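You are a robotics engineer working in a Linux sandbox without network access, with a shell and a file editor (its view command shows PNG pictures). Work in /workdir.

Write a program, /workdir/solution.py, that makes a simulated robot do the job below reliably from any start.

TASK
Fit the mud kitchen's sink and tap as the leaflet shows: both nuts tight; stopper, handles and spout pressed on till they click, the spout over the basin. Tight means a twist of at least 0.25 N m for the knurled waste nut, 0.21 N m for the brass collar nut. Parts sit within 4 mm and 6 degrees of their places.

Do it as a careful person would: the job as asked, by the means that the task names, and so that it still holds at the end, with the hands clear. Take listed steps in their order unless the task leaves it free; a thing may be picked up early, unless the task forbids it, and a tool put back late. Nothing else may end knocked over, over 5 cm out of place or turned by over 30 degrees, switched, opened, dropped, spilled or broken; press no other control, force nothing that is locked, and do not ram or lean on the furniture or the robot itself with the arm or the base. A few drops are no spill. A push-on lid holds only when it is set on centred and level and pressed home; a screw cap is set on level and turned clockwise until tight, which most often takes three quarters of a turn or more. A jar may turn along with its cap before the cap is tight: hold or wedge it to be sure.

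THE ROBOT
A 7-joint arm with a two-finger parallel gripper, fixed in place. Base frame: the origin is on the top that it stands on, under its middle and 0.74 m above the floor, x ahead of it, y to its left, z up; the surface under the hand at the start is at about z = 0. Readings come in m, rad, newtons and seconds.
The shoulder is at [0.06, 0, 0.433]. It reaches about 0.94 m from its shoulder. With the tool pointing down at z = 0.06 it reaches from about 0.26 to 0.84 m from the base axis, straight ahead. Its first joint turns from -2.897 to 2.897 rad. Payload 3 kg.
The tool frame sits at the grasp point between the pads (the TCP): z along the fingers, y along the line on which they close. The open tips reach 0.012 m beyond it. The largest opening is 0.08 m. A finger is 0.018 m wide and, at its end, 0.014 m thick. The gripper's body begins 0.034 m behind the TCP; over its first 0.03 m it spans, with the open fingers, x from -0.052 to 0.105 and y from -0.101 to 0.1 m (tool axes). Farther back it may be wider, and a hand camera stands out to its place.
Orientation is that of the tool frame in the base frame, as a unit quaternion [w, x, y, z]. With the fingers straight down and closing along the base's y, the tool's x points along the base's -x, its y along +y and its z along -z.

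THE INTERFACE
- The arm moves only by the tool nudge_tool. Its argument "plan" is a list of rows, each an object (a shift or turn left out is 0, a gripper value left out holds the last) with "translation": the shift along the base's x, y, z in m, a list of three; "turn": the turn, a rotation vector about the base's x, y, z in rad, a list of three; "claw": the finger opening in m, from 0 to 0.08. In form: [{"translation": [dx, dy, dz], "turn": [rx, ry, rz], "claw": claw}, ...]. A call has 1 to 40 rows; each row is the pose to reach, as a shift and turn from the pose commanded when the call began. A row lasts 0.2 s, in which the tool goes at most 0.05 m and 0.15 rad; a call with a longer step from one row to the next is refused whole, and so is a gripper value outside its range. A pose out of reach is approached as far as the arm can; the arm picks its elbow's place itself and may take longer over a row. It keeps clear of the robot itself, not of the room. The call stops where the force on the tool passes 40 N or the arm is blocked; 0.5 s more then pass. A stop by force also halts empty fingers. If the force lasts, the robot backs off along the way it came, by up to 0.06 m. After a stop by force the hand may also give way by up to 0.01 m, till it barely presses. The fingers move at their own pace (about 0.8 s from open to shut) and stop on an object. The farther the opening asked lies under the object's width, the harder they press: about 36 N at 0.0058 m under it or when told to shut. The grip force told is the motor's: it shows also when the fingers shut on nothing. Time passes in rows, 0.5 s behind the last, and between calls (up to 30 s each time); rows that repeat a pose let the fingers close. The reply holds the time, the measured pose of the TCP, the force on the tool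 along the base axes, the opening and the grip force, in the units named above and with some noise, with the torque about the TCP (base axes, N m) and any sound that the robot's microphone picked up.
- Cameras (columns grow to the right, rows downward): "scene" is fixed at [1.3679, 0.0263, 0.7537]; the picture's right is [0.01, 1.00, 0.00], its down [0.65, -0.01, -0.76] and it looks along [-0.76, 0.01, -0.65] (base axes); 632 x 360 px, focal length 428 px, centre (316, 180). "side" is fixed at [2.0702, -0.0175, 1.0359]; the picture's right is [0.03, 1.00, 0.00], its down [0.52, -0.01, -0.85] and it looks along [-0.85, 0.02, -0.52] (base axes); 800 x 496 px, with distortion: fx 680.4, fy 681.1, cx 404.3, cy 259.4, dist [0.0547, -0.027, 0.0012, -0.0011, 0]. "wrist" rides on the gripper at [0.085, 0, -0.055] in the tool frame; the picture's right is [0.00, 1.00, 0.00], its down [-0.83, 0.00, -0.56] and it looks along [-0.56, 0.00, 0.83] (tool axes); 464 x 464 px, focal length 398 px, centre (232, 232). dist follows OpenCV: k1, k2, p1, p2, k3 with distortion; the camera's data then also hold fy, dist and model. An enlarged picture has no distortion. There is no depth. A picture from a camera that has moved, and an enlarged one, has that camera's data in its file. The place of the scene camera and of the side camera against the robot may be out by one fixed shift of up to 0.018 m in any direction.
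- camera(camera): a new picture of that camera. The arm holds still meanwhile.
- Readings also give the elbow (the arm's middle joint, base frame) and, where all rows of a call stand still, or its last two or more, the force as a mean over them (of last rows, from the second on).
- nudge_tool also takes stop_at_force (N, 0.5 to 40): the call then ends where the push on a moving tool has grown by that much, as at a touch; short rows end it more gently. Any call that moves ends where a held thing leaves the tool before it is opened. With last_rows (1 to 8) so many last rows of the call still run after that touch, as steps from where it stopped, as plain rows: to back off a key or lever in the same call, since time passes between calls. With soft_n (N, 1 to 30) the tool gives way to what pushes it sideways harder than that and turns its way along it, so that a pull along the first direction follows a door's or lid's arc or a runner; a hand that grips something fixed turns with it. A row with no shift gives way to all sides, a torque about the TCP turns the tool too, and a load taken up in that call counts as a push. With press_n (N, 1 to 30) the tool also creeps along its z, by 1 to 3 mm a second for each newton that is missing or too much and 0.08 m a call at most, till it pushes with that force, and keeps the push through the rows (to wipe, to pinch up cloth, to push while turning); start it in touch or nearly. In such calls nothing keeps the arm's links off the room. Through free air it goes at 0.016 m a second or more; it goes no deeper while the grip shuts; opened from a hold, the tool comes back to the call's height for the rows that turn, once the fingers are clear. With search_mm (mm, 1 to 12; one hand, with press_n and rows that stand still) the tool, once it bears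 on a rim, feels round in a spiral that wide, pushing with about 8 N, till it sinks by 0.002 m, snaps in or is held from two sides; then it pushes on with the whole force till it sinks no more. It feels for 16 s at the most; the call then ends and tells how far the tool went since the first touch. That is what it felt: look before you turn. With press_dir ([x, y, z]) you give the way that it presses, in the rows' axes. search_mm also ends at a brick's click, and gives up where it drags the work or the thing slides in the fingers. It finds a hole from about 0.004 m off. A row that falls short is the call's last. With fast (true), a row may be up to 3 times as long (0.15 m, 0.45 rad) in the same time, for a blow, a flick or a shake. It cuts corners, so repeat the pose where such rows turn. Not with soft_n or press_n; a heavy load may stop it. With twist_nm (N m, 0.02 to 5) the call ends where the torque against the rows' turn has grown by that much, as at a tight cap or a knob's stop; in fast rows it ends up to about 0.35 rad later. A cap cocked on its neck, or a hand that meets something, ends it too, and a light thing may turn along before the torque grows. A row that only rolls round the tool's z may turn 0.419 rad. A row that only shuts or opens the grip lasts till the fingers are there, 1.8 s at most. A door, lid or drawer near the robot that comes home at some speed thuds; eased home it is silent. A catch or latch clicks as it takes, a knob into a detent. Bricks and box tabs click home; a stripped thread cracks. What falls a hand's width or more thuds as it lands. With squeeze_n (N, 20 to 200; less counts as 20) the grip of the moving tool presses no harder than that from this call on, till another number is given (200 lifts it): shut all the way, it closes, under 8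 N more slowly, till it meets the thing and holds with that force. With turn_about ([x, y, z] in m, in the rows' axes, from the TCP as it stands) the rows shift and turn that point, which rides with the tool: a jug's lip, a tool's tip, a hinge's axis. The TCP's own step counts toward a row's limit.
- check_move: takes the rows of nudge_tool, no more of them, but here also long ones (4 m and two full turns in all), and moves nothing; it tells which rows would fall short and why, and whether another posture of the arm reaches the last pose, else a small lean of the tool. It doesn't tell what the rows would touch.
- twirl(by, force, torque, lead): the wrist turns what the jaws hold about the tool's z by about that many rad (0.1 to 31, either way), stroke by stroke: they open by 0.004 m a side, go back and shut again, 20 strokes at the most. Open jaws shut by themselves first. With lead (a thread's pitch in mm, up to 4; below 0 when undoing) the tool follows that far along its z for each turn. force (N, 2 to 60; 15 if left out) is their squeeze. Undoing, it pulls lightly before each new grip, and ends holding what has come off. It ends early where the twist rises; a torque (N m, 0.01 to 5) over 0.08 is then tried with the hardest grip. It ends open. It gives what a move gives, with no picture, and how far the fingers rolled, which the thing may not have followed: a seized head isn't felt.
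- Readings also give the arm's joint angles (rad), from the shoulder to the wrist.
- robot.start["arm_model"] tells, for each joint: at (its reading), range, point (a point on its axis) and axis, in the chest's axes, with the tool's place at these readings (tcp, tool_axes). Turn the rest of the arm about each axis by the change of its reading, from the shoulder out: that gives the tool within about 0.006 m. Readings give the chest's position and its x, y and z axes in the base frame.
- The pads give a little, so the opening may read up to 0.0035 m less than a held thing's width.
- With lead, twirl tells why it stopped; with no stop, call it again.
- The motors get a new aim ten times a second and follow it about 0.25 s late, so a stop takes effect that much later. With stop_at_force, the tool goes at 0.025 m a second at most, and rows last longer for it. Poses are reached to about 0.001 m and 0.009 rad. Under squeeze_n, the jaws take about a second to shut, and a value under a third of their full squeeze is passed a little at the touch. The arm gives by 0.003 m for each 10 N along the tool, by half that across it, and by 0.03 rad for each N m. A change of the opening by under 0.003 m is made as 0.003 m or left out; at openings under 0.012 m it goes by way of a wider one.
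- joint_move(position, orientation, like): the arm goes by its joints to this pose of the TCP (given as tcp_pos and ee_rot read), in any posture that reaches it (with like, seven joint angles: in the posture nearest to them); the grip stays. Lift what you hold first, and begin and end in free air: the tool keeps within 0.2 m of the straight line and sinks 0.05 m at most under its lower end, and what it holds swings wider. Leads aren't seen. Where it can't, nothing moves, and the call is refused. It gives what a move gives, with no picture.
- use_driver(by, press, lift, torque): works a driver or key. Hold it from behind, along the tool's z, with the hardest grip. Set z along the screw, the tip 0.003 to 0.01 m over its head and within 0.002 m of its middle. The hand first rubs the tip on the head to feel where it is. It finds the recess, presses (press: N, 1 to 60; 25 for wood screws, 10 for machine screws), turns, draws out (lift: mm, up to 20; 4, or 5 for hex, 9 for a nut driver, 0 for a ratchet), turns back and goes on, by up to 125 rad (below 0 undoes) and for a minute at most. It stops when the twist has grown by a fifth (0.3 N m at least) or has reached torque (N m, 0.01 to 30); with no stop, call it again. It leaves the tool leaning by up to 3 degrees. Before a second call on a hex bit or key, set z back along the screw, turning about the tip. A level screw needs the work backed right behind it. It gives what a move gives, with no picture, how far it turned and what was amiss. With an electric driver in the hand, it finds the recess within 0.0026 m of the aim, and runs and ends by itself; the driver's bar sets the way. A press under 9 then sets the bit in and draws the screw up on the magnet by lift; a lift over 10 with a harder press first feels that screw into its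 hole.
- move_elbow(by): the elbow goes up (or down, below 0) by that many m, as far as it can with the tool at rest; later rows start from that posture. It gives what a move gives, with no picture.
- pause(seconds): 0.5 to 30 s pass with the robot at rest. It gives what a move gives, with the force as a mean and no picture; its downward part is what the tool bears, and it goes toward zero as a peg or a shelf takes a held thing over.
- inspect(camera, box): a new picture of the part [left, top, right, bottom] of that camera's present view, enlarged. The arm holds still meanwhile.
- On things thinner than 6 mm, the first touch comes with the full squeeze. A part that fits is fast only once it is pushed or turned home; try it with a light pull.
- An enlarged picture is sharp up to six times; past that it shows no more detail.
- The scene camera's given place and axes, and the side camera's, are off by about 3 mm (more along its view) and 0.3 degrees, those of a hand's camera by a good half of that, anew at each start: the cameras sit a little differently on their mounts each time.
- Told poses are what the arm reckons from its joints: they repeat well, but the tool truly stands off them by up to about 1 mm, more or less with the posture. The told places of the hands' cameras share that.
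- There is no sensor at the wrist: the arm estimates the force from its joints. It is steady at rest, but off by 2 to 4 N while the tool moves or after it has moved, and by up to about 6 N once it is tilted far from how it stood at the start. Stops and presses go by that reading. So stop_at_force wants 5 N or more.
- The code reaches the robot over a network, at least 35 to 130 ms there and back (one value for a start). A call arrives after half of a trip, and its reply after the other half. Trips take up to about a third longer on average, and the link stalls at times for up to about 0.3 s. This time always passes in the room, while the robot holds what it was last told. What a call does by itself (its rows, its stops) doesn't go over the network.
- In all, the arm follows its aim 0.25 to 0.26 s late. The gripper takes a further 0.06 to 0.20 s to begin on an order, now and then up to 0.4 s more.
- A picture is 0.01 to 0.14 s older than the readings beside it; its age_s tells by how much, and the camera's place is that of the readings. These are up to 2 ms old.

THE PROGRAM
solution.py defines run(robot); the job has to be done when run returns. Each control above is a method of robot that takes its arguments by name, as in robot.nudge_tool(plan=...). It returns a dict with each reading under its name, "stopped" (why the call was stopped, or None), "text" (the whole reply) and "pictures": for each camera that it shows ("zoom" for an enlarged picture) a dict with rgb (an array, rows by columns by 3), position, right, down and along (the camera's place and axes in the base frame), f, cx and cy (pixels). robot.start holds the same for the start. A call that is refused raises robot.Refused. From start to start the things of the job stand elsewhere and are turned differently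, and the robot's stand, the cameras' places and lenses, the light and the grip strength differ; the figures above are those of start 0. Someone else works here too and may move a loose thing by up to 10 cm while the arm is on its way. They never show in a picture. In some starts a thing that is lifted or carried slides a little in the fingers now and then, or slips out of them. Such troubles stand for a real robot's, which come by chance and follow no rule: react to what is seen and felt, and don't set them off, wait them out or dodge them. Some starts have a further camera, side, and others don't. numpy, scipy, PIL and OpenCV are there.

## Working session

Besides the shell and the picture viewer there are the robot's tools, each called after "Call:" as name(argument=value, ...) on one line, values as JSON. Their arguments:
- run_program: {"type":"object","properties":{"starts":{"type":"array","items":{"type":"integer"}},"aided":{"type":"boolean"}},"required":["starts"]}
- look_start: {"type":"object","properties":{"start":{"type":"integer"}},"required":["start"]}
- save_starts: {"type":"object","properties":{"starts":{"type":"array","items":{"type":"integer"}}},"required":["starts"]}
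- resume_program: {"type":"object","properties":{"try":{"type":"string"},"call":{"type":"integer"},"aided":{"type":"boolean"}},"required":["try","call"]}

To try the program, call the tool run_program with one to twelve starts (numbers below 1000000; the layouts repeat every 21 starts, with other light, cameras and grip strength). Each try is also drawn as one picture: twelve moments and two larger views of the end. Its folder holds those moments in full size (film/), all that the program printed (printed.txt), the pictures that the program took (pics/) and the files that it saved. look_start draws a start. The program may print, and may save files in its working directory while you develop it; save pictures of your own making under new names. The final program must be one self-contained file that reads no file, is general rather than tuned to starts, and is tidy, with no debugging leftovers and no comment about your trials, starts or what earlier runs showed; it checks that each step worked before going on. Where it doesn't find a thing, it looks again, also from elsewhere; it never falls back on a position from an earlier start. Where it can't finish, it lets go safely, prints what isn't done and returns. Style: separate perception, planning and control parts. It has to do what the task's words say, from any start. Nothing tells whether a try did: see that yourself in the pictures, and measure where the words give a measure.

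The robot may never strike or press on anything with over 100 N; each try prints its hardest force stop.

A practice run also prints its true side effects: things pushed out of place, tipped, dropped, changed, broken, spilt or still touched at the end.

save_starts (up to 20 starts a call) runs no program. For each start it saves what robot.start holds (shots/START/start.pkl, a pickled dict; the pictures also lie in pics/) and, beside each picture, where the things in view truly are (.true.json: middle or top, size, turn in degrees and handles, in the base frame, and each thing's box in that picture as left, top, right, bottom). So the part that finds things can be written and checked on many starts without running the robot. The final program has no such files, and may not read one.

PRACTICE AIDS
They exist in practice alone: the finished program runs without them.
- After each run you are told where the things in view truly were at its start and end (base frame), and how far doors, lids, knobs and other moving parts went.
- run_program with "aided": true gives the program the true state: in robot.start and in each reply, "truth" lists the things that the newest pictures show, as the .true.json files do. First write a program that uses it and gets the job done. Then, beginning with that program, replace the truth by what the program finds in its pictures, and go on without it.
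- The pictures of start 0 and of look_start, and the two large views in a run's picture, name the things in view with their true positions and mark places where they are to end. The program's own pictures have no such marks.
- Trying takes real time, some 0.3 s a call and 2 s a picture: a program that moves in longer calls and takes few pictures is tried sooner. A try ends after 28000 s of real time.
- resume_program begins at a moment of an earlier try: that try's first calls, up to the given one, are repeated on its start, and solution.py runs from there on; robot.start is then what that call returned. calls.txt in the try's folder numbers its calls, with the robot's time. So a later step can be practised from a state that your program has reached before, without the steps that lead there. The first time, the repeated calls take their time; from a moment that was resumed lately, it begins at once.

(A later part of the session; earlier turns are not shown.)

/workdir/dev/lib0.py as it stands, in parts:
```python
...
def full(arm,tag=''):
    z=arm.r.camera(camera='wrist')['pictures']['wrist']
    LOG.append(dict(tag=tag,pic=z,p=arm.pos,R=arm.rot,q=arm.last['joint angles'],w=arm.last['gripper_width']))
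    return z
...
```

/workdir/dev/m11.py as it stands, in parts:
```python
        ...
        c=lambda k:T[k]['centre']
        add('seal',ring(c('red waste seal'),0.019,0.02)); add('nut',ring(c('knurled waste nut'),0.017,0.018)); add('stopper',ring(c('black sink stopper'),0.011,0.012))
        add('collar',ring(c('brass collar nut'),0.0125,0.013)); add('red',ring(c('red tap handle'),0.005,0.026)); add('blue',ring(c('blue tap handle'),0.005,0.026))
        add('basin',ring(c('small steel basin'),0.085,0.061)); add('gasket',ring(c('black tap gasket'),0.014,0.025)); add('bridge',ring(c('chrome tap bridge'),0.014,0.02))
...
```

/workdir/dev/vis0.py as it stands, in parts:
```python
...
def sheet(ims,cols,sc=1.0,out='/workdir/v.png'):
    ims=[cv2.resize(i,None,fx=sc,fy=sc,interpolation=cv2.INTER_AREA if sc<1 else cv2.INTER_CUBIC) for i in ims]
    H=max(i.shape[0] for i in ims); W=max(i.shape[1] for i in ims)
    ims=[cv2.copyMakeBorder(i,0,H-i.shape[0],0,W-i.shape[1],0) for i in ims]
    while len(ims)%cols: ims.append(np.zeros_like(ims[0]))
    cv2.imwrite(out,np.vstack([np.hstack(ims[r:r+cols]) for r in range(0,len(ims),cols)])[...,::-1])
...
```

```bash
mkdir -p /workdir/src; cd /workdir; cat > src/a_geometry.py <<'E'
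"""Fits the mud kitchen's sink and tap in the order of the leaflet.

Geometry    poses, solids and the shapes of the parts, the worktop and the robot
Perception  finds shapes in the wrist camera's pictures, by colour first and then by edges
Planning    chooses grips, viewpoints and paths that are in reach and clear of things
Control     moves the arm and the fingers and takes the pictures
The job     the steps of the leaflet, each one checked before the next begins

Poses are 4 x 4 matrices; units are metres, radians and newtons unless a name says otherwise.
"""
import itertools
from dataclasses import dataclass, field

import cv2
import numpy as np
from scipy.ndimage import gaussian_filter1d
from scipy.optimize import least_squares
from scipy.spatial.transform import Rotation

# ======================================================================================
# Geometry
# ======================================================================================

MM = 0.001
EX, EY, UP = np.eye(3)
inv = np.linalg.inv
norm = np.linalg.norm


class Trouble(Exception):
    """Something did not go as planned; the step may look afresh and try again."""


def pose(shift=(0, 0, 0), turn=(0, 0, 0)):
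    matrix = np.eye(4)
    matrix[:3, :3] = cv2.Rodrigues(np.array(turn, float))[0]
    matrix[:3, 3] = shift
    return matrix


def level(position, yaw=0.0):
    return pose(position, (0, 0, yaw))


def place(frame):
    return frame[..., :3, 3]


def shifted(frame, shift):
    return pose(shift) @ frame


def carry(frame, points):
    """The points, given in the frame (or in each of a stack of frames), in the outer frame."""
    return points @ np.swapaxes(frame[..., :3, :3], -1, -2) + frame[..., None, :3, 3]


def spot(frame, x=0.0, y=0.0, z=0.0):
    return (frame @ (x, y, z, 1))[:3]


def turn_between(first, second):
    return Rotation.from_matrix(second[:3, :3] @ first[:3, :3].T).as_rotvec()


def blend(first, second, share):
    """The pose that lies this share of the way from the first to the second."""
    result = pose(turn=share * turn_between(first, second)) @ first
    result[:3, 3] = place(first) + share * (place(second) - place(first))
    return result


def yaw_of(frame):
    return np.arctan2(frame[1, 0], frame[0, 0])


def tilt_of(frame):
    return np.arccos(min(1.0, abs(frame[2, 2])))


def wrap(angle, period=2 * np.pi):
    return (angle + period / 2) % period - period / 2


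def unit(vectors):
    return vectors / np.maximum(norm(vectors, axis=-1, keepdims=True), 1e-12)


def heading(angle):
    return np.stack([np.cos(angle), np.sin(angle), np.zeros_like(angle)], -1)


def apart(first, second):
    """The level distance between two points."""
    return norm((np.asarray(first) - second)[..., :2], axis=-1)


def hand_down(position, yaw=0.0, pitch=0.0, roll=0.0):
    """A tool pose with the fingers down and the camera looking along the yaw.

    Pitch leans the hand away from its camera's side, roll leans it towards a finger."""
    upright = level(position, yaw) @ np.diag([-1.0, 1, -1, 1])
    return upright @ pose(turn=(roll, 0, 0)) @ pose(turn=(0, pitch, 0))


@dataclass
class Solid:
    """A box, widened all round its z axis by a radius and drilled along it by a bore."""
    low: np.ndarray
    high: np.ndarray
    radius: float = 0.0
    bore: float = 0.0
    frame: np.ndarray = field(default_factory=pose)

    def at(self, frame):
        return Solid(self.low, self.high, self.radius, self.bore, frame @ self.frame)

    def ball(self):
        """The middle and the radius of a ball that holds the solid."""
        half = (self.high - self.low) / 2
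        return spot(self.frame, *(self.low + half)), np.hypot(norm(half[:2]) + self.radius, half[2])

    def distance(self, points):
        local = (points - place(self.frame)) @ self.frame[:3, :3]
        x, y, z = np.moveaxis(np.maximum(self.low - local, local - self.high), -1, 0)
        side = np.hypot(x.clip(0), y.clip(0)) + np.maximum(x, y).clip(max=0) - self.radius
        if self.bore:
            side = np.maximum(side, self.bore - np.hypot(local[..., 0], local[..., 1]))
        return np.hypot(side.clip(0), z.clip(0)) + np.maximum(side, z).clip(max=0)

    def skin(self, pitch):
        """Points on the solid, about a pitch apart."""
        def span(low, high):
            return np.linspace(low, high, 1 + int(np.ceil((high - low) / pitch)))

        if self.radius:
            rings = [r * heading(span(0, 2 * np.pi * r) / r) for r in span(max(self.bore, MM), self.radius)]
            points = np.vstack([np.vstack(rings) + z * UP for z in span(self.low[2], self.high[2])])
        else:
            points = np.array(list(itertools.product(*map(span, self.low, self.high))))
        points = carry(self.frame, points)
        return points[np.abs(self.distance(points)) < 0.1 * MM]


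def box(xs, ys, zs, bore=0.0):
    """A box from three ranges in mm."""
    low, high = np.sort([xs, ys, zs]).T * MM
    return Solid(low, high, bore=bore * MM)


def drum(radius, zs, bore=0.0, at=(0, 0)):
    """An upright cylinder or ring, in mm."""
    return Solid(UP * zs[0] * MM, UP * zs[1] * MM, radius * MM, bore * MM, pose(np.r_[at, 0] * MM))


def rod(radius, start, end):
    """A cylinder between two points, in mm."""
    along = np.subtract(end, start)
    turn = Rotation.align_vectors([along], [UP])[0].as_rotvec()
    return drum(radius, (0, norm(along))).at(pose(np.multiply(start, MM), turn))


def distance_to(solids, points, within):
    """Each point's distance from the nearest solid, as far as it lies under `within`."""
    flat = points.reshape(-1, 3)
    nearest = np.full(len(flat), float(within))
    low, high = flat.min(0), flat.max(0)
    for solid in solids:
        middle, reach = solid.ball()
        if norm(middle - middle.clip(low, high)) < reach + within:
            near = np.flatnonzero(((flat - middle) ** 2).sum(1) < (reach + within) ** 2)
            nearest[near] = np.minimum(nearest[near], solid.distance(flat[near]))
    return nearest.reshape(points.shape[:-1])


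# An edge is a list of rows: a point, the direction there and, for a tube's outline, its radius.

def circle(radius, z, at=(0, 0)):
    angles = np.linspace(0, 2 * np.pi, int(np.clip(4 * radius, 24, 120)), endpoint=False)
    return np.c_[(radius * heading(angles) + (*at, z)) * MM, heading(angles + np.pi / 2), 0 * angles]


def line(*corners, tube=0.0, pitch=3.0):
    rows = []
    for start, end in zip(corners, corners[1:]):
        along = np.subtract(end, start)
        count = int(np.clip(norm(along) / pitch, 1, 40))
        rows += [[*(start + along * (i + 0.5) / count) * MM, *unit(along), tube * MM] for i in range(count)]
    return np.array(rows)


def frame_edges(xs, ys, z):
    return line(*[(xs[i], ys[j], z) for i, j in ((0, 0), (1, 0), (1, 1), (0, 1), (0, 0))])


@dataclass
class Shape:
    """What a thing looks like, with the origin in the middle of its foot."""
    solids: list
    edges: list
    colour: str = ""
    top: float = 0.0          # height of the face that shows its colour
    period: float = 0.0       # the turn after which it looks the same; 0 for round things

    def solids_at(self, frame):
        return [solid.at(frame) for solid in self.solids]

    def skin(self, pitch=8 * MM):
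        return np.vstack([solid.skin(pitch) for solid in self.solids])


STEM_PITCH = 57.5


def plate_shape(height, holes, colour):
    """The gasket or the bridge: a bar with a hole for each of the three stems."""
    centres = (-STEM_PITCH, 0, STEM_PITCH)
    solids = [box(xs, (-19, 19), (0, height), bore).at(pose((x * MM, 0, 0)))
              for x, xs, bore in zip(centres, ((-22.5, 29), (-29, 29), (-29, 22.5)), holes)]
    edges = [frame_edges((-80, 80), (-19, 19), height)]
    edges += [circle(bore, height, (x, 0)) for x, bore in zip(centres, holes)]
    return Shape(solids, edges, colour, height * MM, np.pi)


def handle_shape(colour):
    arm = np.array([(10, -5.5, 0), (21.6, -5.5, 0), (21.6, 5.5, 0), (10, 5.5, 0)])
    arms = [carry(level((0, 0, z), k * np.pi / 2), arm) for k in range(4) for z in (13.5, 23.3)]
    solids = [drum(10, (0, 24)), box((-21.5, 21.5), (-5.3, 5.3), (13.7, 23.1)),
              box((-5.3, 5.3), (-21.5, 21.5), (13.7, 23.1))]
    return Shape(solids, [line(*corners, pitch=1.5) for corners in arms] + [circle(10, 0)],
                 colour, 23 * MM, np.pi / 2)


def spout_shape():
    """The origin is under the socket and the nozzle lies along +x."""
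    bend = np.linspace(0, np.pi / 2, 5)
    rise = [(32 - 32 * np.cos(a), 0, 73.5 + 32 * np.sin(a)) for a in bend]
    path = [(0, 0, 30)] + rise + [(86 - x, y, z) for x, y, z in rise[::-1]] + [(86, 0, 56)]
    solids = [drum(12, (0, 18)), drum(7.5, (18, 30))] + [rod(7.5, a, b) for a, b in zip(path, path[1:])]
    edges = [line(*path, tube=7.5), line((0, 0, 1), (0, 0, 17), tube=12, pitch=1.5), circle(12, 0)]
    return Shape(solids, edges, "steel", 0.1055, 2 * np.pi)


SHAPES = {
    "basin": Shape([drum(90.5, (59, 61), 78), drum(79, (40, 59), 75), drum(74, (20, 40), 70),
                    drum(69, (1, 20), 65), drum(64, (0, 1), 13.15)],
                   [circle(90.5, 61), circle(78, 61), circle(13.15, 1)], "steel", 0.061),
    "seal": Shape([drum(24, (0, 4), 13.4)],
                  [circle(r, z) for r in (24, 13.4) for z in (0, 4)], "red", 0.004),
    "waste nut": Shape([drum(22.5, (0, 18), 12.1)],
                       [circle(22.5, 18), circle(12.1, 18), circle(22.5, 0)], "steel", 0.018),
    "stopper": Shape([drum(8.5, (0, 7)), drum(17, (7, 12)), drum(7.5, (12, 28))],
                     [circle(17, 7), circle(17, 12), circle(7.5, 28),
                      line((0, 0, 13), (0, 0, 27), tube=7.5, pitch=1.5)], "black", 0.012),
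    "gasket": plate_shape(5, (7, 9.9, 7), "black"),
    "bridge": plate_shape(20, (6.7, 9.4, 6.7), "steel"),
    "collar nut": Shape([drum(15.8, (0, 13), 9.1)],
                        [circle(15.8, 13), circle(9.1, 13), circle(15.8, 0)], "brass", 0.013),
    "red handle": handle_shape("red"),
    "blue handle": handle_shape("blue"),
    "spout": spout_shape(),
}
E
python - <<'E'
import sys; sys.path.insert(0,'/workdir/dev')
from vis0 import *
def L(r): return pickle.load(open(f'/workdir/runs/{r:03d}_start6/log.pkl','rb'))
sel=[(25,0),(25,2),(25,11),(25,13),(6,4),(6,5),(6,6),(24,11)]
sheet([L(r)[i]['pic']['rgb'] for r,i in sel],4,0.9)
E
```

```text
(no output)
```

View /workdir/v.png

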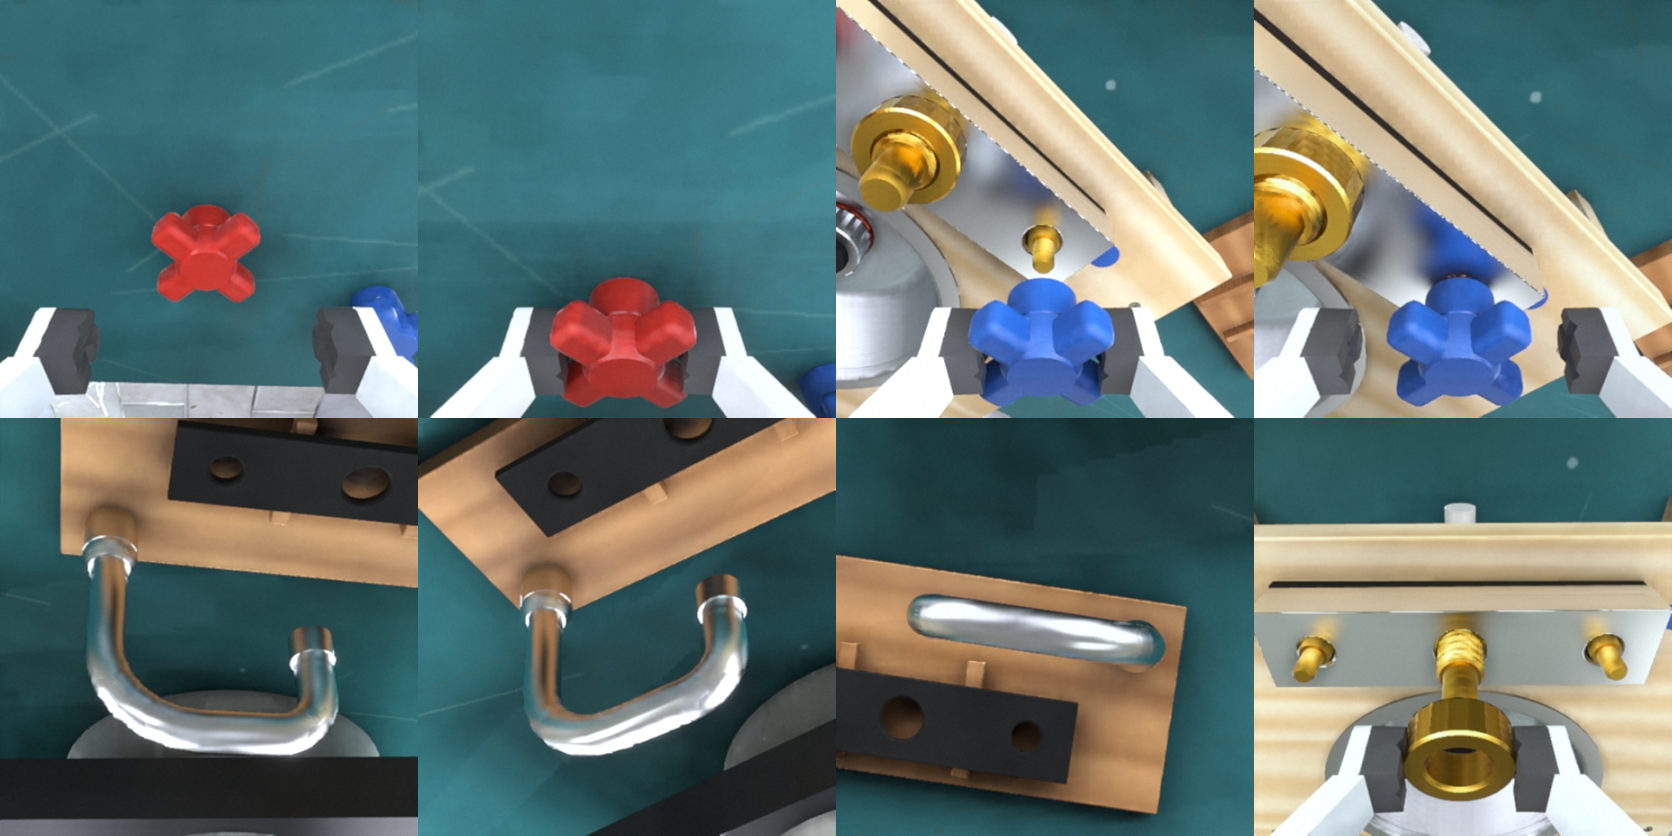

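```bash
cd /workdir; cat > src/c_perception.py <<'E'


# ======================================================================================
# Perception
# ======================================================================================

def ramp(value, low, high):
    return np.clip((value - low) / (high - low), 0, 1)


class View:
    """A wrist picture with the tool's pose; `mount` is the camera's pose on the tool."""

    def __init__(self, picture, tool, opening, mount):
        self.rgb = picture["rgb"]
        self.focal, self.centre = picture["f"], np.array([picture["cx"], picture["cy"]])
        self.tool, self.opening, self.camera = tool, opening, tool @ mount
        self.size = np.array(self.rgb.shape[1::-1])
        self.tone = cv2.GaussianBlur(np.log(self.rgb.astype(np.float32) + 25), (0, 0), 0.7)

    def project(self, points, camera=None):
        camera = self.camera if camera is None else camera
        local = (points - place(camera)) @ camera[:3, :3]
        return self.centre + self.focal * local[..., :2] / np.maximum(local[..., 2:], MM)

    def holds(self, pixels, border=3):
        return ((pixels > border) & (pixels < self.size - border)).all(-1)

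    def pixel_size(self, point):
        return norm(point - place(self.camera)) / self.focal

    @staticmethod
    def sample(image, pixels):
        """The image's values at a two-dimensional array of pixel places."""
        return cv2.remap(image, (pixels - 0.5).astype(np.float32), None, cv2.INTER_LINEAR,
                         borderMode=cv2.BORDER_REPLICATE)

    def sees(self, points, solids):
        """Which of the points lie in the picture and are not hidden by solids or fingers."""
        rays = unit(place(self.camera) - points)
        steps = np.r_[np.arange(2, 30, 2), np.arange(30, 150, 4)] * MM
        way = points[:, None] + steps[:, None] * rays[:, None]
        hidden = (distance_to(solids, way, MM) < -0.2 * MM).any(1)
        pixels = self.project(points)
        return self.holds(pixels) & ~hidden & (self.sample(self.finger_mask(), pixels[None])[0] < 0.1)

    def finger_mask(self):
        mask = np.zeros(self.rgb.shape[:2], np.float32)
        for solid in finger_solids(self.opening):
            corners = np.array(list(itertools.product(*zip(solid.low, solid.high))))
            pixels = self.project(carry(self.tool, corners)).astype(np.int32)
            cv2.fillConvexPoly(mask, cv2.convexHull(pixels), 1)
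        return cv2.dilate(mask, np.ones((5, 5)))

    def colour(self, name):
        """How well each pixel matches the named colour, from 0 to 1."""
        rgb = cv2.GaussianBlur(self.rgb.astype(np.float32), (0, 0), 0.6) + 8
        red, blue = np.log(rgb[..., 0] / rgb[..., 1]), np.log(rgb[..., 2] / rgb[..., 1])
        bright = rgb.max(-1)
        plain = ramp(red, -0.42, -0.22) * ramp(red, 0.4, 0.2) * ramp(np.abs(blue), 0.36, 0.2)
        return {
            "red": lambda: ramp(red, 0.45, 0.7),
            "blue": lambda: ramp(blue, 0.22, 0.42),
            "brass": lambda: ramp(blue, -0.2, -0.55) * ramp(red, 0.65, 0.45),
            "steel": lambda: plain * ramp(bright, 45, 75),
            "black": lambda: ramp(red, -0.45, -0.25) * ramp(red, 0.45, 0.25) * ramp(bright, 85, 60),
            "wood": lambda: ramp(red - blue, 0.08, 0.22) * ramp(red, 0.7, 0.5) * ramp(bright, 60, 100),
            "table": lambda: ramp(red, -0.2, -0.4) * ramp(blue, 0.36, 0.22),
        }[name]().astype(np.float32)


class Outline:
    """The edges of a shape that one view shows, when the shape stands about at a pose."""

    def __init__(self, shape, frame, view, screens=()):
        rows = np.vstack(shape.edges)
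        points, ways, tube = rows[:, :3], rows[:, 3:6], rows[:, 6:]
        side = tube * unit(np.cross(ways, points - place(inv(frame) @ view.camera)))
        both = tube[:, 0] > 0
        points = np.vstack([points + side, (points - side)[both]])
        ways = np.vstack([ways, ways[both]])
        seen = view.sees(carry(frame, points), shape.solids_at(frame) + list(screens))
        self.view, self.points, self.ways = view, points[seen], ways[seen]

    def __len__(self):
        return len(self.points)

    def pixels(self, frame):
        return self.view.project(carry(frame, self.points))

    def normals(self, frame):
        along = unit(self.view.project(carry(frame, self.points + 0.1 * MM * self.ways)) - self.pixels(frame))
        return along[..., ::-1] * (-1, 1)

    def strength(self, frames, gap):
        """How clearly each point lies on an edge (0 to 1), for each of a stack of poses."""
        pixels, normals = self.pixels(frames), gap * self.normals(frames)
        step = norm(self.view.sample(self.view.tone, pixels + normals)
                    - self.view.sample(self.view.tone, pixels - normals), axis=-1)
        return step ** 2 / (step ** 2 + EDGE_STEP ** 2)

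    def match(self, frame, reach):
        """For each point the best edge within `reach` pixels: its place, normal and weight."""
        pixels, normals = self.pixels(frame), self.normals(frame)
        offsets = np.arange(-reach - 2, reach + 2.1, 0.5)
        profile = self.view.sample(self.view.tone, pixels[:, None] + offsets[:, None] * normals[:, None])
        slope = 6 * norm(gaussian_filter1d(profile, 1.2, axis=1, order=1, mode="nearest"), axis=-1)
        peaks = (slope[:, 1:-1] > slope[:, :-2]) & (slope[:, 1:-1] >= slope[:, 2:])
        merit = peaks * np.sqrt(slope[:, 1:-1]) * np.exp(-(offsets[1:-1] / reach) ** 2)
        rows, best = np.arange(len(self)), merit.argmax(1) + 1
        left, peak, right = (slope[rows, best + k] for k in (-1, 0, 1))
        offset = offsets[best] + (0.25 * (left - right) / np.minimum(left - 2 * peak + right, -1e-6)).clip(-0.5, 0.5)
        weight = peaks[rows, best - 1] * peak ** 2 / (peak ** 2 + EDGE_STEP ** 2)
        return pixels + offset[:, None] * normals, normals, weight


EDGE_STEP = 0.15          # the change of log colour across an edge that counts as half clear


def moved(frame, pivot, change):
    """The frame after a shift and a turn (six numbers) in the pivot's axes, about its origin."""
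    return pivot @ pose(change[:3], change[3:]) @ inv(pivot) @ frame


def refine(shape, frame, views, leeway, pivot, screens=(), reaches=(6, 4, 2.5, 2)):
    """Draws the shape's edges onto the pictures' edges.

    `leeway` says how far it may well shift and turn in the pivot's axes. Returns the pose
    and the share of its edges that the pictures bear out."""
    leeway = np.asarray(leeway, float)
    free = np.flatnonzero(leeway)
    scaled, support = np.zeros(len(free)), 0.0

    def frame_at(values):
        change = np.zeros(6)
        change[free] = values * leeway[free]
        return moved(frame, pivot, change)

    outlines = [o for o in (Outline(shape, frame, view, screens) for view in views) if len(o) >= 12]
    if not outlines:
        return frame, 0.0
    for reach in reaches:
        found = [outline.match(frame_at(scaled), reach) for outline in outlines]
        targets, normals, weights = (np.concatenate(column) for column in zip(*found))

        def misses(values):
            pixels = np.concatenate([outline.pixels(frame_at(values)) for outline in outlines])
            return ((pixels - targets) * normals).sum(1)

        slopes = np.array([(misses(scaled + 0.01 * e) - misses(scaled)) / 0.01 for e in np.eye(len(free))])
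        for _ in range(3):
            miss = misses(scaled)
            trust = weights / (1 + (miss / (0.4 * reach)) ** 2) ** 2 * 30 * len(outlines) / len(miss)
            scaled = scaled - np.linalg.solve((slopes * trust) @ slopes.T + np.eye(len(free)),
                                              (slopes * trust) @ miss + scaled)
        support = np.mean(weights * ramp(np.abs(misses(scaled)), 2.5, 1.2))
    return frame_at(scaled), support


def fit(shape, frame, views, leeway, pivot=None, screens=(), search=None):
    """Like `refine`, after trying a grid of poses out to `search` either way."""
    pivot = level(place(frame), yaw_of(frame)) if pivot is None else pivot
    search = np.asarray(leeway if search is None else search, float)
    outlines = [o for o in (Outline(shape, frame, view, screens) for view in views) if len(o) >= 12]
    if not outlines:
        return frame, 0.0
    middle = carry(frame, outlines[0].points)
    lever = np.sqrt(np.mean(norm(middle - place(pivot), axis=1) ** 2))
    spans = search * np.r_[1, 1, 1, [lever] * 3] / outlines[0].view.pixel_size(middle.mean(0))
    pitch = 3.0
    while np.prod(2 * np.ceil(spans / pitch) + 1) > 2500:
        pitch *= 1.15
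    grid = np.array(list(itertools.product(*[np.linspace(-limit, limit, 2 * int(np.ceil(span / pitch)) + 1)
                                             for limit, span in zip(search, spans)])))
    changes = np.tile(np.eye(4), (len(grid), 1, 1))
    changes[:, :3, :3], changes[:, :3, 3] = Rotation.from_rotvec(grid[:, 3:]).as_matrix(), grid[:, :3]
    frames = pivot @ changes @ inv(pivot) @ frame
    merit = sum(outline.strength(frames, 0.6 * pitch).mean(1) for outline in outlines)
    results = []
    for _ in range(4):
        best = merit.argmax()
        results.append(refine(shape, frames[best], views, leeway, pivot, screens, (1.5 * pitch, pitch, 2.5, 2)))
        merit[(np.abs(grid - grid[best]) * spans <= 1.5 * pitch * search).all(1)] = -1
    best = max(results, key=lambda result: result[1])[0]
    return refine(shape, best, views, leeway, pivot, screens, (2.5, 2))
E
cat > src/b_world.py <<'E'


# The worktop's frame: the origin is on the table under the drain, x points to the front
# and y to the side of the blue dot.
DECK = 0.0935
STEM_LINE = -134.7
DOTS = {"red": -99.1, "blue": 99.1}
DOT_RADIUS = 7.85

WORKTOP = Shape(
    [box((-172, 104), (-158, 158), (75, 93.5), bore=81.3), box((-172, 104), (-158, 158), (0, 75), bore=100),
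     drum(25.5, (0, 35.5)), drum(12, (35.5, 50.5)),
     drum(9, (93.5, 134), at=(STEM_LINE, 0)), drum(6, (134, 150), at=(STEM_LINE, 0))]
    + [drum(r, zs, at=(STEM_LINE, y)) for y in (-STEM_PITCH, STEM_PITCH)
       for r, zs in ((6, (93.5, 123.5)), (4, (123.5, 133)))],
    [circle(DOT_RADIUS, 93.5, (STEM_LINE, y)) for y in DOTS.values()] + [circle(81.3, 93.5)])


def finger_solids(opening, slack=0.0):
    """The two fingers in the tool's frame."""
    half = opening / MM / 2
    return [box((-wide - slack, wide + slack), (side * (half + inner), side * (half + outer)), zs)
            for side in (-1, 1)
            for wide, inner, outer, zs in ((9.5, 0, 14.5, (-7, 12)), (10, 3, 20, (-22, -7)), (10.5, 3, 25.5, (-35, -22)))]
E
cat > dev/build.sh <<'E'
cd /workdir; cat src/[a-z]_*.py > dev/prog.py
E
sh dev/build.sh; cat > dev/util.py <<'E'
import sys,pickle,glob,json; sys.path.insert(0,'/workdir/dev')
import numpy as np, cv2
from prog import *
from vis0 import sheet
np.set_printoptions(precision=2,suppress=True,linewidth=200)
def L(r,n=6): return pickle.load(open(f'/workdir/runs/{r:03d}_start{n}/log.pkl','rb'))
def truth0(n):
    T={}
    for f in glob.glob(f'/workdir/shots/{n}/pics/*.true.json'):
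        for t in json.load(open(f))['things']: T[t['name']]=t
    return T
ca=unit(np.array([-0.5625,0,0.8268])); M0=np.eye(4); M0[:3,:3]=np.c_[[0,1,0],np.cross(ca,[0,1,0]),ca]; M0[:3,3]=[.085,0,-.055]
C6=np.array([1.41,0.59,0.48,2.89,1.17,0.63])*1e-3
M6=shifted(M0,C6[:3])@pose(turn=C6[3:])
def V(e,M=M6):
    T=np.eye(4); T[:3,:3]=e['R']; T[:3,3]=e['p']; return View(e['pic'],T,e['w'],M)
def overlay(view,items,scale=1,crop=None,screens=()):
    im=view.rgb.copy(); o=np.zeros(2)
    if crop is not None:
        c,h=crop; o=np.clip(np.round(c-h),0,464-2*h).astype(int); im=im[o[1]:o[1]+2*h,o[0]:o[0]+2*h]; scale=scale*232/h
    im=cv2.resize(im,None,fx=scale,fy=scale,interpolation=cv2.INTER_CUBIC)
    for sh,T in items:
        ol=Outline(sh,T,view,screens)
        for u in (ol.pixels(T)-o)*scale-0.5: cv2.circle(im,tuple(np.round(u*16).astype(int).tolist()),14,(255,255,0),-1,cv2.LINE_AA,4)
    return im
TN={'basin':'small steel basin','seal':'red waste seal','waste nut':'knurled waste nut','stopper':'black sink stopper','gasket':'black tap gasket','bridge':'chrome tap bridge','collar nut':'brass collar nut','red handle':'red tap handle','blue handle':'blue tap handle','spout':'swan neck spout'}
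def true_pose(T,name):
    t=T[TN[name]]
    if name=='spout':
        g=T['black tap gasket']; u=heading(np.radians(t['yaw']+90))
        if (np.array(t['centre'])-g['centre'])@u<0: u=-u
        return level([*(np.array(t['centre'])+u*0.0405)[:2],0.01],np.arctan2(-u[1],-u[0]))
    return level([*t['centre'][:2],t['foot_top_z'][0]],np.radians(t['yaw']))
E
cat > dev/n5.py <<'E'
from util import *
import time
T=truth0(6); ims=[]
for name,sel in (('seal',[(12,1),(12,2)]),('waste nut',[(13,4),(13,5)]),('gasket',[(17,10),(17,11)]),('bridge',[(24,0),(24,1)]),('collar nut',[(24,7),(24,8)]),('red handle',[(25,0),(25,1)]),('blue handle',[(25,7),(25,8)]),('basin',[(11,0)]),('spout',[(6,4),(6,5),(6,6)])):
    sh=SHAPES[name]; T0=true_pose(T,name)
    for r,i in sel:
        v=V(L(r)[i]); t=time.time()
        F,s=fit(sh,T0,[v],[.01,.01,0,0,0,0.15 if sh.period else 0]); t=time.time()-t
        F2,s2=refine(sh,F,[v],[.01,.01,.01,0,0,0.15 if sh.period else 0],F)
        print(name,r,i,(place(F)-place(T0))*1e3,'%.1f s %.2f t %.2f'%(np.degrees(wrap(yaw_of(F)-yaw_of(T0))),s,t),'free z',(place(F2)-place(T0))*1e3,'%.2f'%s2)
        small=name not in('gasket','bridge','basin','spout')
        if (r,i)==sel[-1] or name=='spout': ims.append(overlay(v,[(sh,F)],1,(v.project(spot(F,z=sh.top)),100) if small else None))
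sheet(ims,4,1)
E
cd dev; python n5.py
```

```text
seal 12 1 [ 0.95 -3.    0.  ] 0.0 s 0.53 t 0.05 free z [ 0.65 -2.18 -1.03] 0.56
seal 12 2 [ 1.29 -5.43  0.  ] 0.0 s 0.46 t 0.06 free z [ 1.26 -5.3  -0.1 ] 0.46
waste nut 13 4 [-1.69  1.82  0.  ] 0.0 s 0.64 t 0.04 free z [-0.71  0.33 -2.09] 0.85
waste nut 13 5 [-0.51  4.39  0.  ] 0.0 s 0.44 t 0.05 free z [-0.6   1.68 -1.79] 0.61
gasket 17 10 [0.92 2.95 0.  ] -0.3 s 0.49 t 0.11 free z [ 0.31  0.98 -1.47] 0.55
gasket 17 11 [1.35 4.93 0.  ] -0.2 s 0.45 t 0.09 free z [ 1.18  4.42 -0.3 ] 0.45
bridge 24 0 [-0.17 -3.99  0.  ] 0.7 s 0.54 t 0.10 free z [-0.6   0.   -3.31] 0.93
bridge 24 1 [ 0.78 -2.14  0.  ] 0.2 s 0.43 t 0.08 free z [ 0.49 -1.49 -0.78] 0.47
collar nut 24 7 [-0.78  2.08  0.  ] 0.0 s 0.64 t 0.03 free z [-0.33 -0.12 -2.6 ] 0.83
collar nut 24 8 [0.84 4.72 0.  ] 0.0 s 0.48 t 0.03 free z [-0.01  0.88 -2.57] 0.70
red handle 25 0 [-1.91 -0.49  0.  ] -0.2 s 0.50 t 0.07 free z [-0.99 -0.43 -0.98] 0.53
red handle 25 1 [-4.43 -0.25  0.  ] -0.0 s 0.43 t 0.08 free z [-2.5  -0.23 -1.09] 0.51
blue handle 25 7 [-2.09  0.01  0.  ] -0.6 s 0.42 t 0.07 free z [-0.5  -0.34 -1.88] 0.47
blue handle 25 8 [-3.83  0.97  0.  ] 0.5 s 0.38 t 0.08 free z [-2.61  0.59 -0.8 ] 0.42
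basin 11 0 [-1.93 -0.11  0.  ] 0.0 s 0.63 t 0.04 free z [-0.94  0.71 -0.95] 0.61
spout 6 4 [-0.11  1.53  0.  ] 0.4 s 0.54 t 0.09 free z [-0.18  1.56 -0.05] 0.54
spout 6 5 [ 2.3  -1.22  0.  ] -3.9 s 0.50 t 0.09 free z [ 2.92 -2.05  0.73] 0.51
spout 6 6 [0.14 3.11 0.  ] -0.0 s 0.78 t 0.07 free z [0.12 3.09 0.13] 0.78
```

View /workdir/v.png

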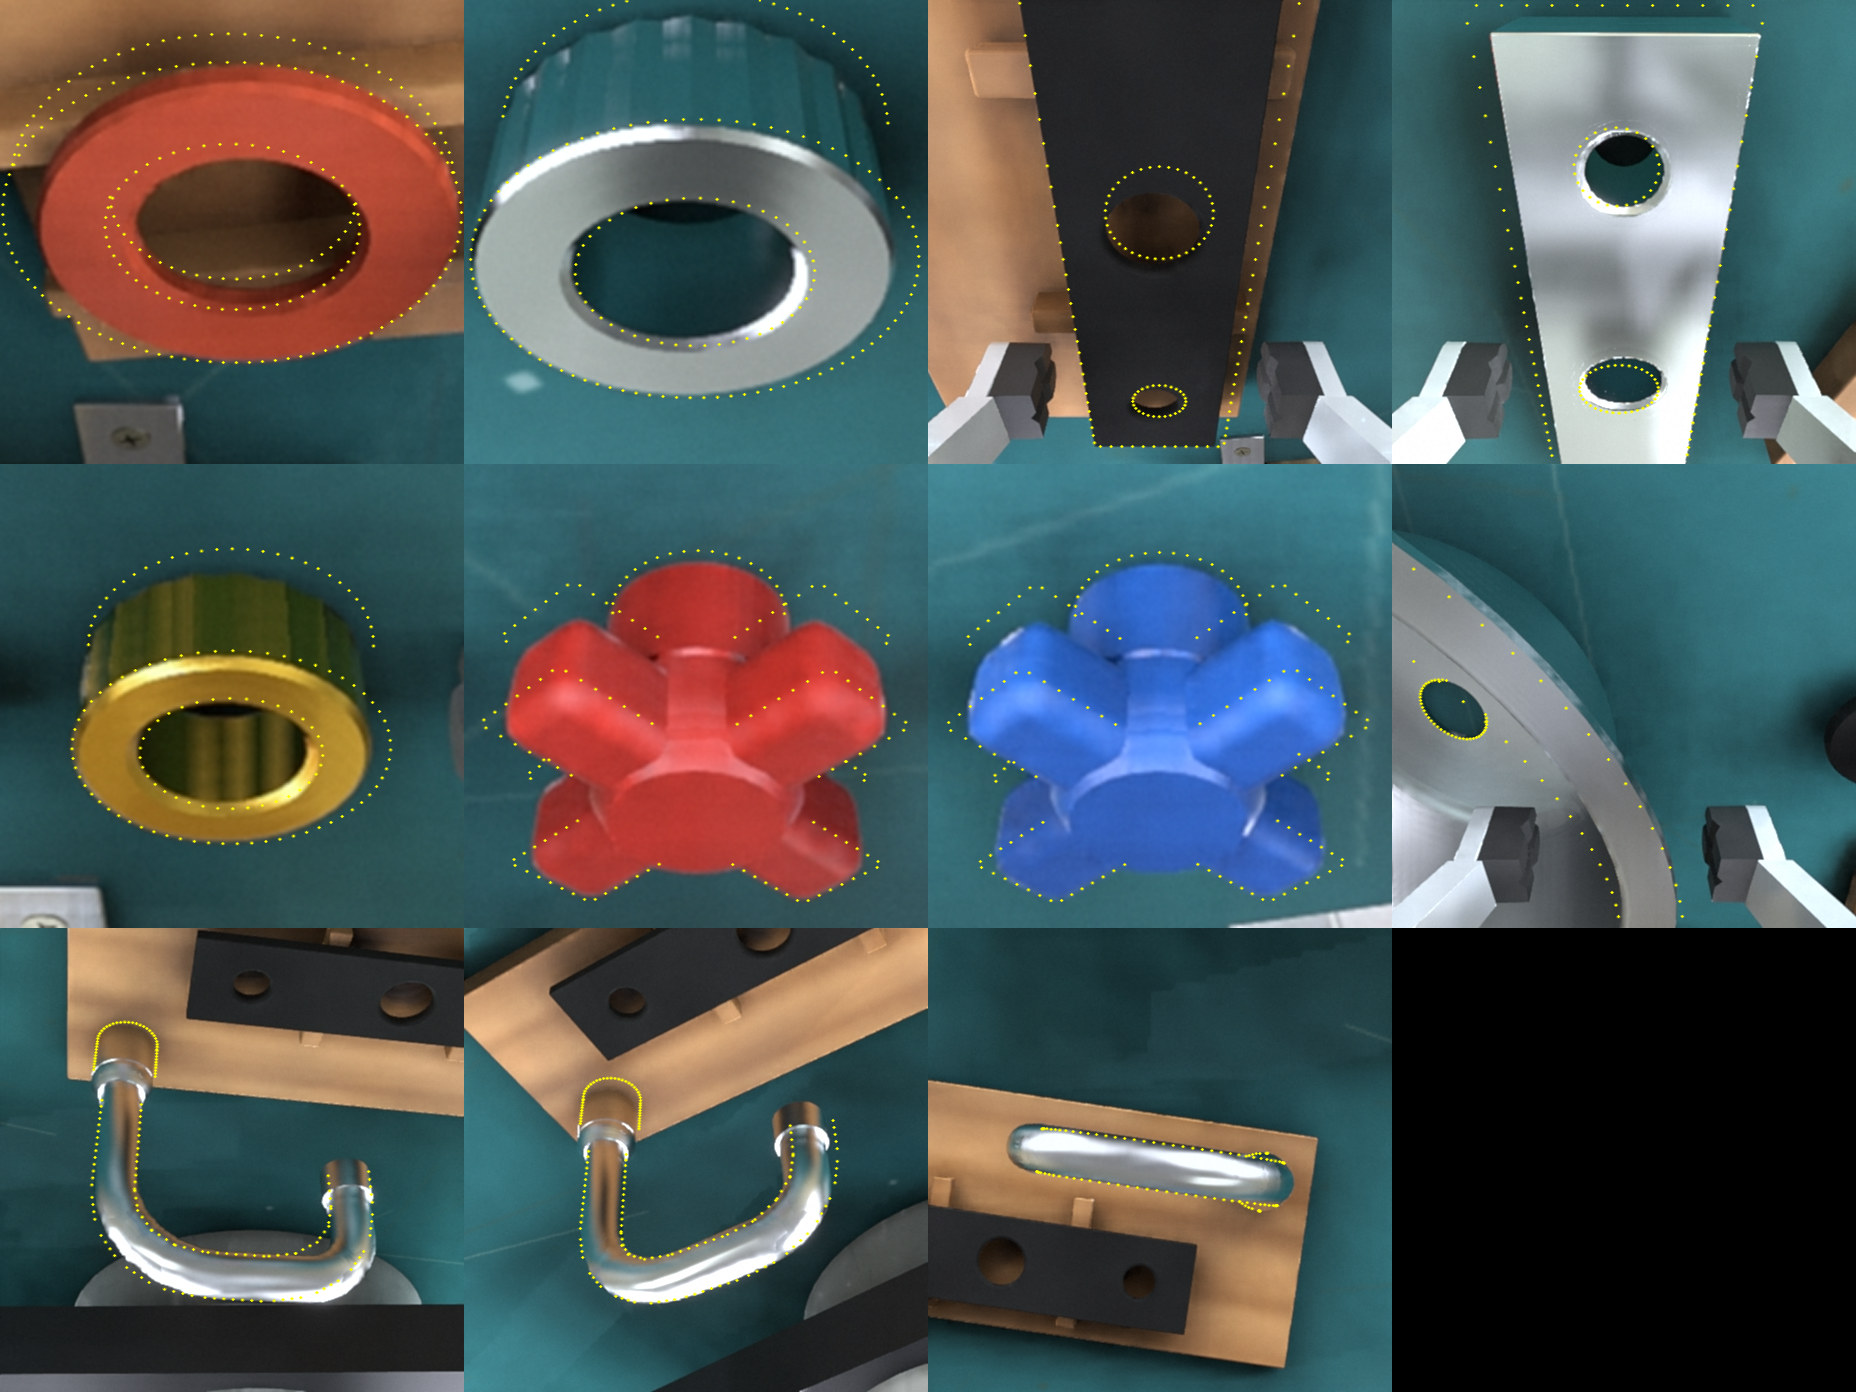

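```bash
cd /workdir/dev; cat > n6.py <<'E'
from util import *
T=truth0(6); ims=[]
for name,sel in (('seal',[(12,1),(12,2),(12,3)]),('waste nut',[(13,4),(13,5),(13,6)]),('gasket',[(17,10),(17,11),(17,12)]),('bridge',[(24,0),(24,1),(24,2)]),('collar nut',[(24,7),(24,8),(24,9)])):
    sh=SHAPES[name]; T0=true_pose(T,name)
    for r,i in sel:
        e=L(r)[i]; v=V(e)
        F,s=fit(sh,T0,[v],[.006,.006,.006,0,0,0.02 if sh.period else 0])
        d=place(F)-place(T0)
        print(name,r,i,'tcp z %.1f'%(e['p'][2]*1e3),'dist %.0f'%(norm(spot(F,z=sh.top)-place(v.camera))*1e3),'world',d*1e3,'tool',d@v.tool[:3,:3]*1e3,'s %.2f'%s)
        small=name not in('gasket','bridge','basin','spout')
        if (r,i)==sel[1]: ims.append(overlay(v,[(sh,F)],1,(v.project(spot(F,z=sh.top)),100) if small else None))
sheet(ims,3,1)
E
python n6.py
```

```text
seal 12 1 tcp z 67.6 dist 139 world [-0.29  2.29 -5.32] tool [-2.3   0.3   5.31] s 0.78
seal 12 2 tcp z 28.6 dist 112 world [-0.6   3.02 -5.09] tool [-3.03  0.6   5.09] s 0.67
seal 12 3 tcp z 28.9 dist 113 world [-0.31  3.32 -5.22] tool [-3.33  0.32  5.22] s 0.66
waste nut 13 4 tcp z 58.5 dist 130 world [-0.69  0.24 -2.25] tool [ 0.41 -0.61  2.25] s 0.85
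waste nut 13 5 tcp z 21.0 dist 108 world [ 0.08 -2.65 -4.18] tool [-2.58 -0.64  4.17] s 0.76
waste nut 13 6 tcp z 21.1 dist 108 world [ 1.14 -2.34 -3.96] tool [-2.56  0.46  3.96] s 0.73
gasket 17 10 tcp z 59.3 dist 104 world [-0.9  -2.54 -4.44] tool [-2.63 -0.52  4.45] s 0.83
gasket 17 11 tcp z 32.5 dist 81 world [-1.   -2.23 -4.16] tool [-2.36 -0.66  4.15] s 0.80
gasket 17 12 tcp z 32.3 dist 81 world [-0.73 -1.98 -4.57] tool [-2.07 -0.43  4.57] s 0.77
bridge 24 0 tcp z 60.8 dist 132 world [-0.6   0.04 -3.31] tool [-0.1   0.58  3.32] s 0.93
bridge 24 1 tcp z 22.9 dist 107 world [-0.59  0.33 -4.06] tool [-0.39  0.54  4.06] s 0.89
bridge 24 2 tcp z 22.9 dist 107 world [ 0.15  0.72 -4.1 ] tool [-0.71 -0.24  4.1 ] s 0.88
collar nut 24 7 tcp z 52.2 dist 130 world [-0.33 -0.19 -2.7 ] tool [-0.18 -0.33  2.7 ] s 0.83
collar nut 24 8 tcp z 14.2 dist 105 world [-0.15  0.06 -3.31] tool [ 0.07 -0.15  3.3 ] s 0.76
collar nut 24 9 tcp z 14.3 dist 110 world [-0.28 -4.58 -5.4 ] tool [-4.56 -0.28  5.41] s 0.71
```

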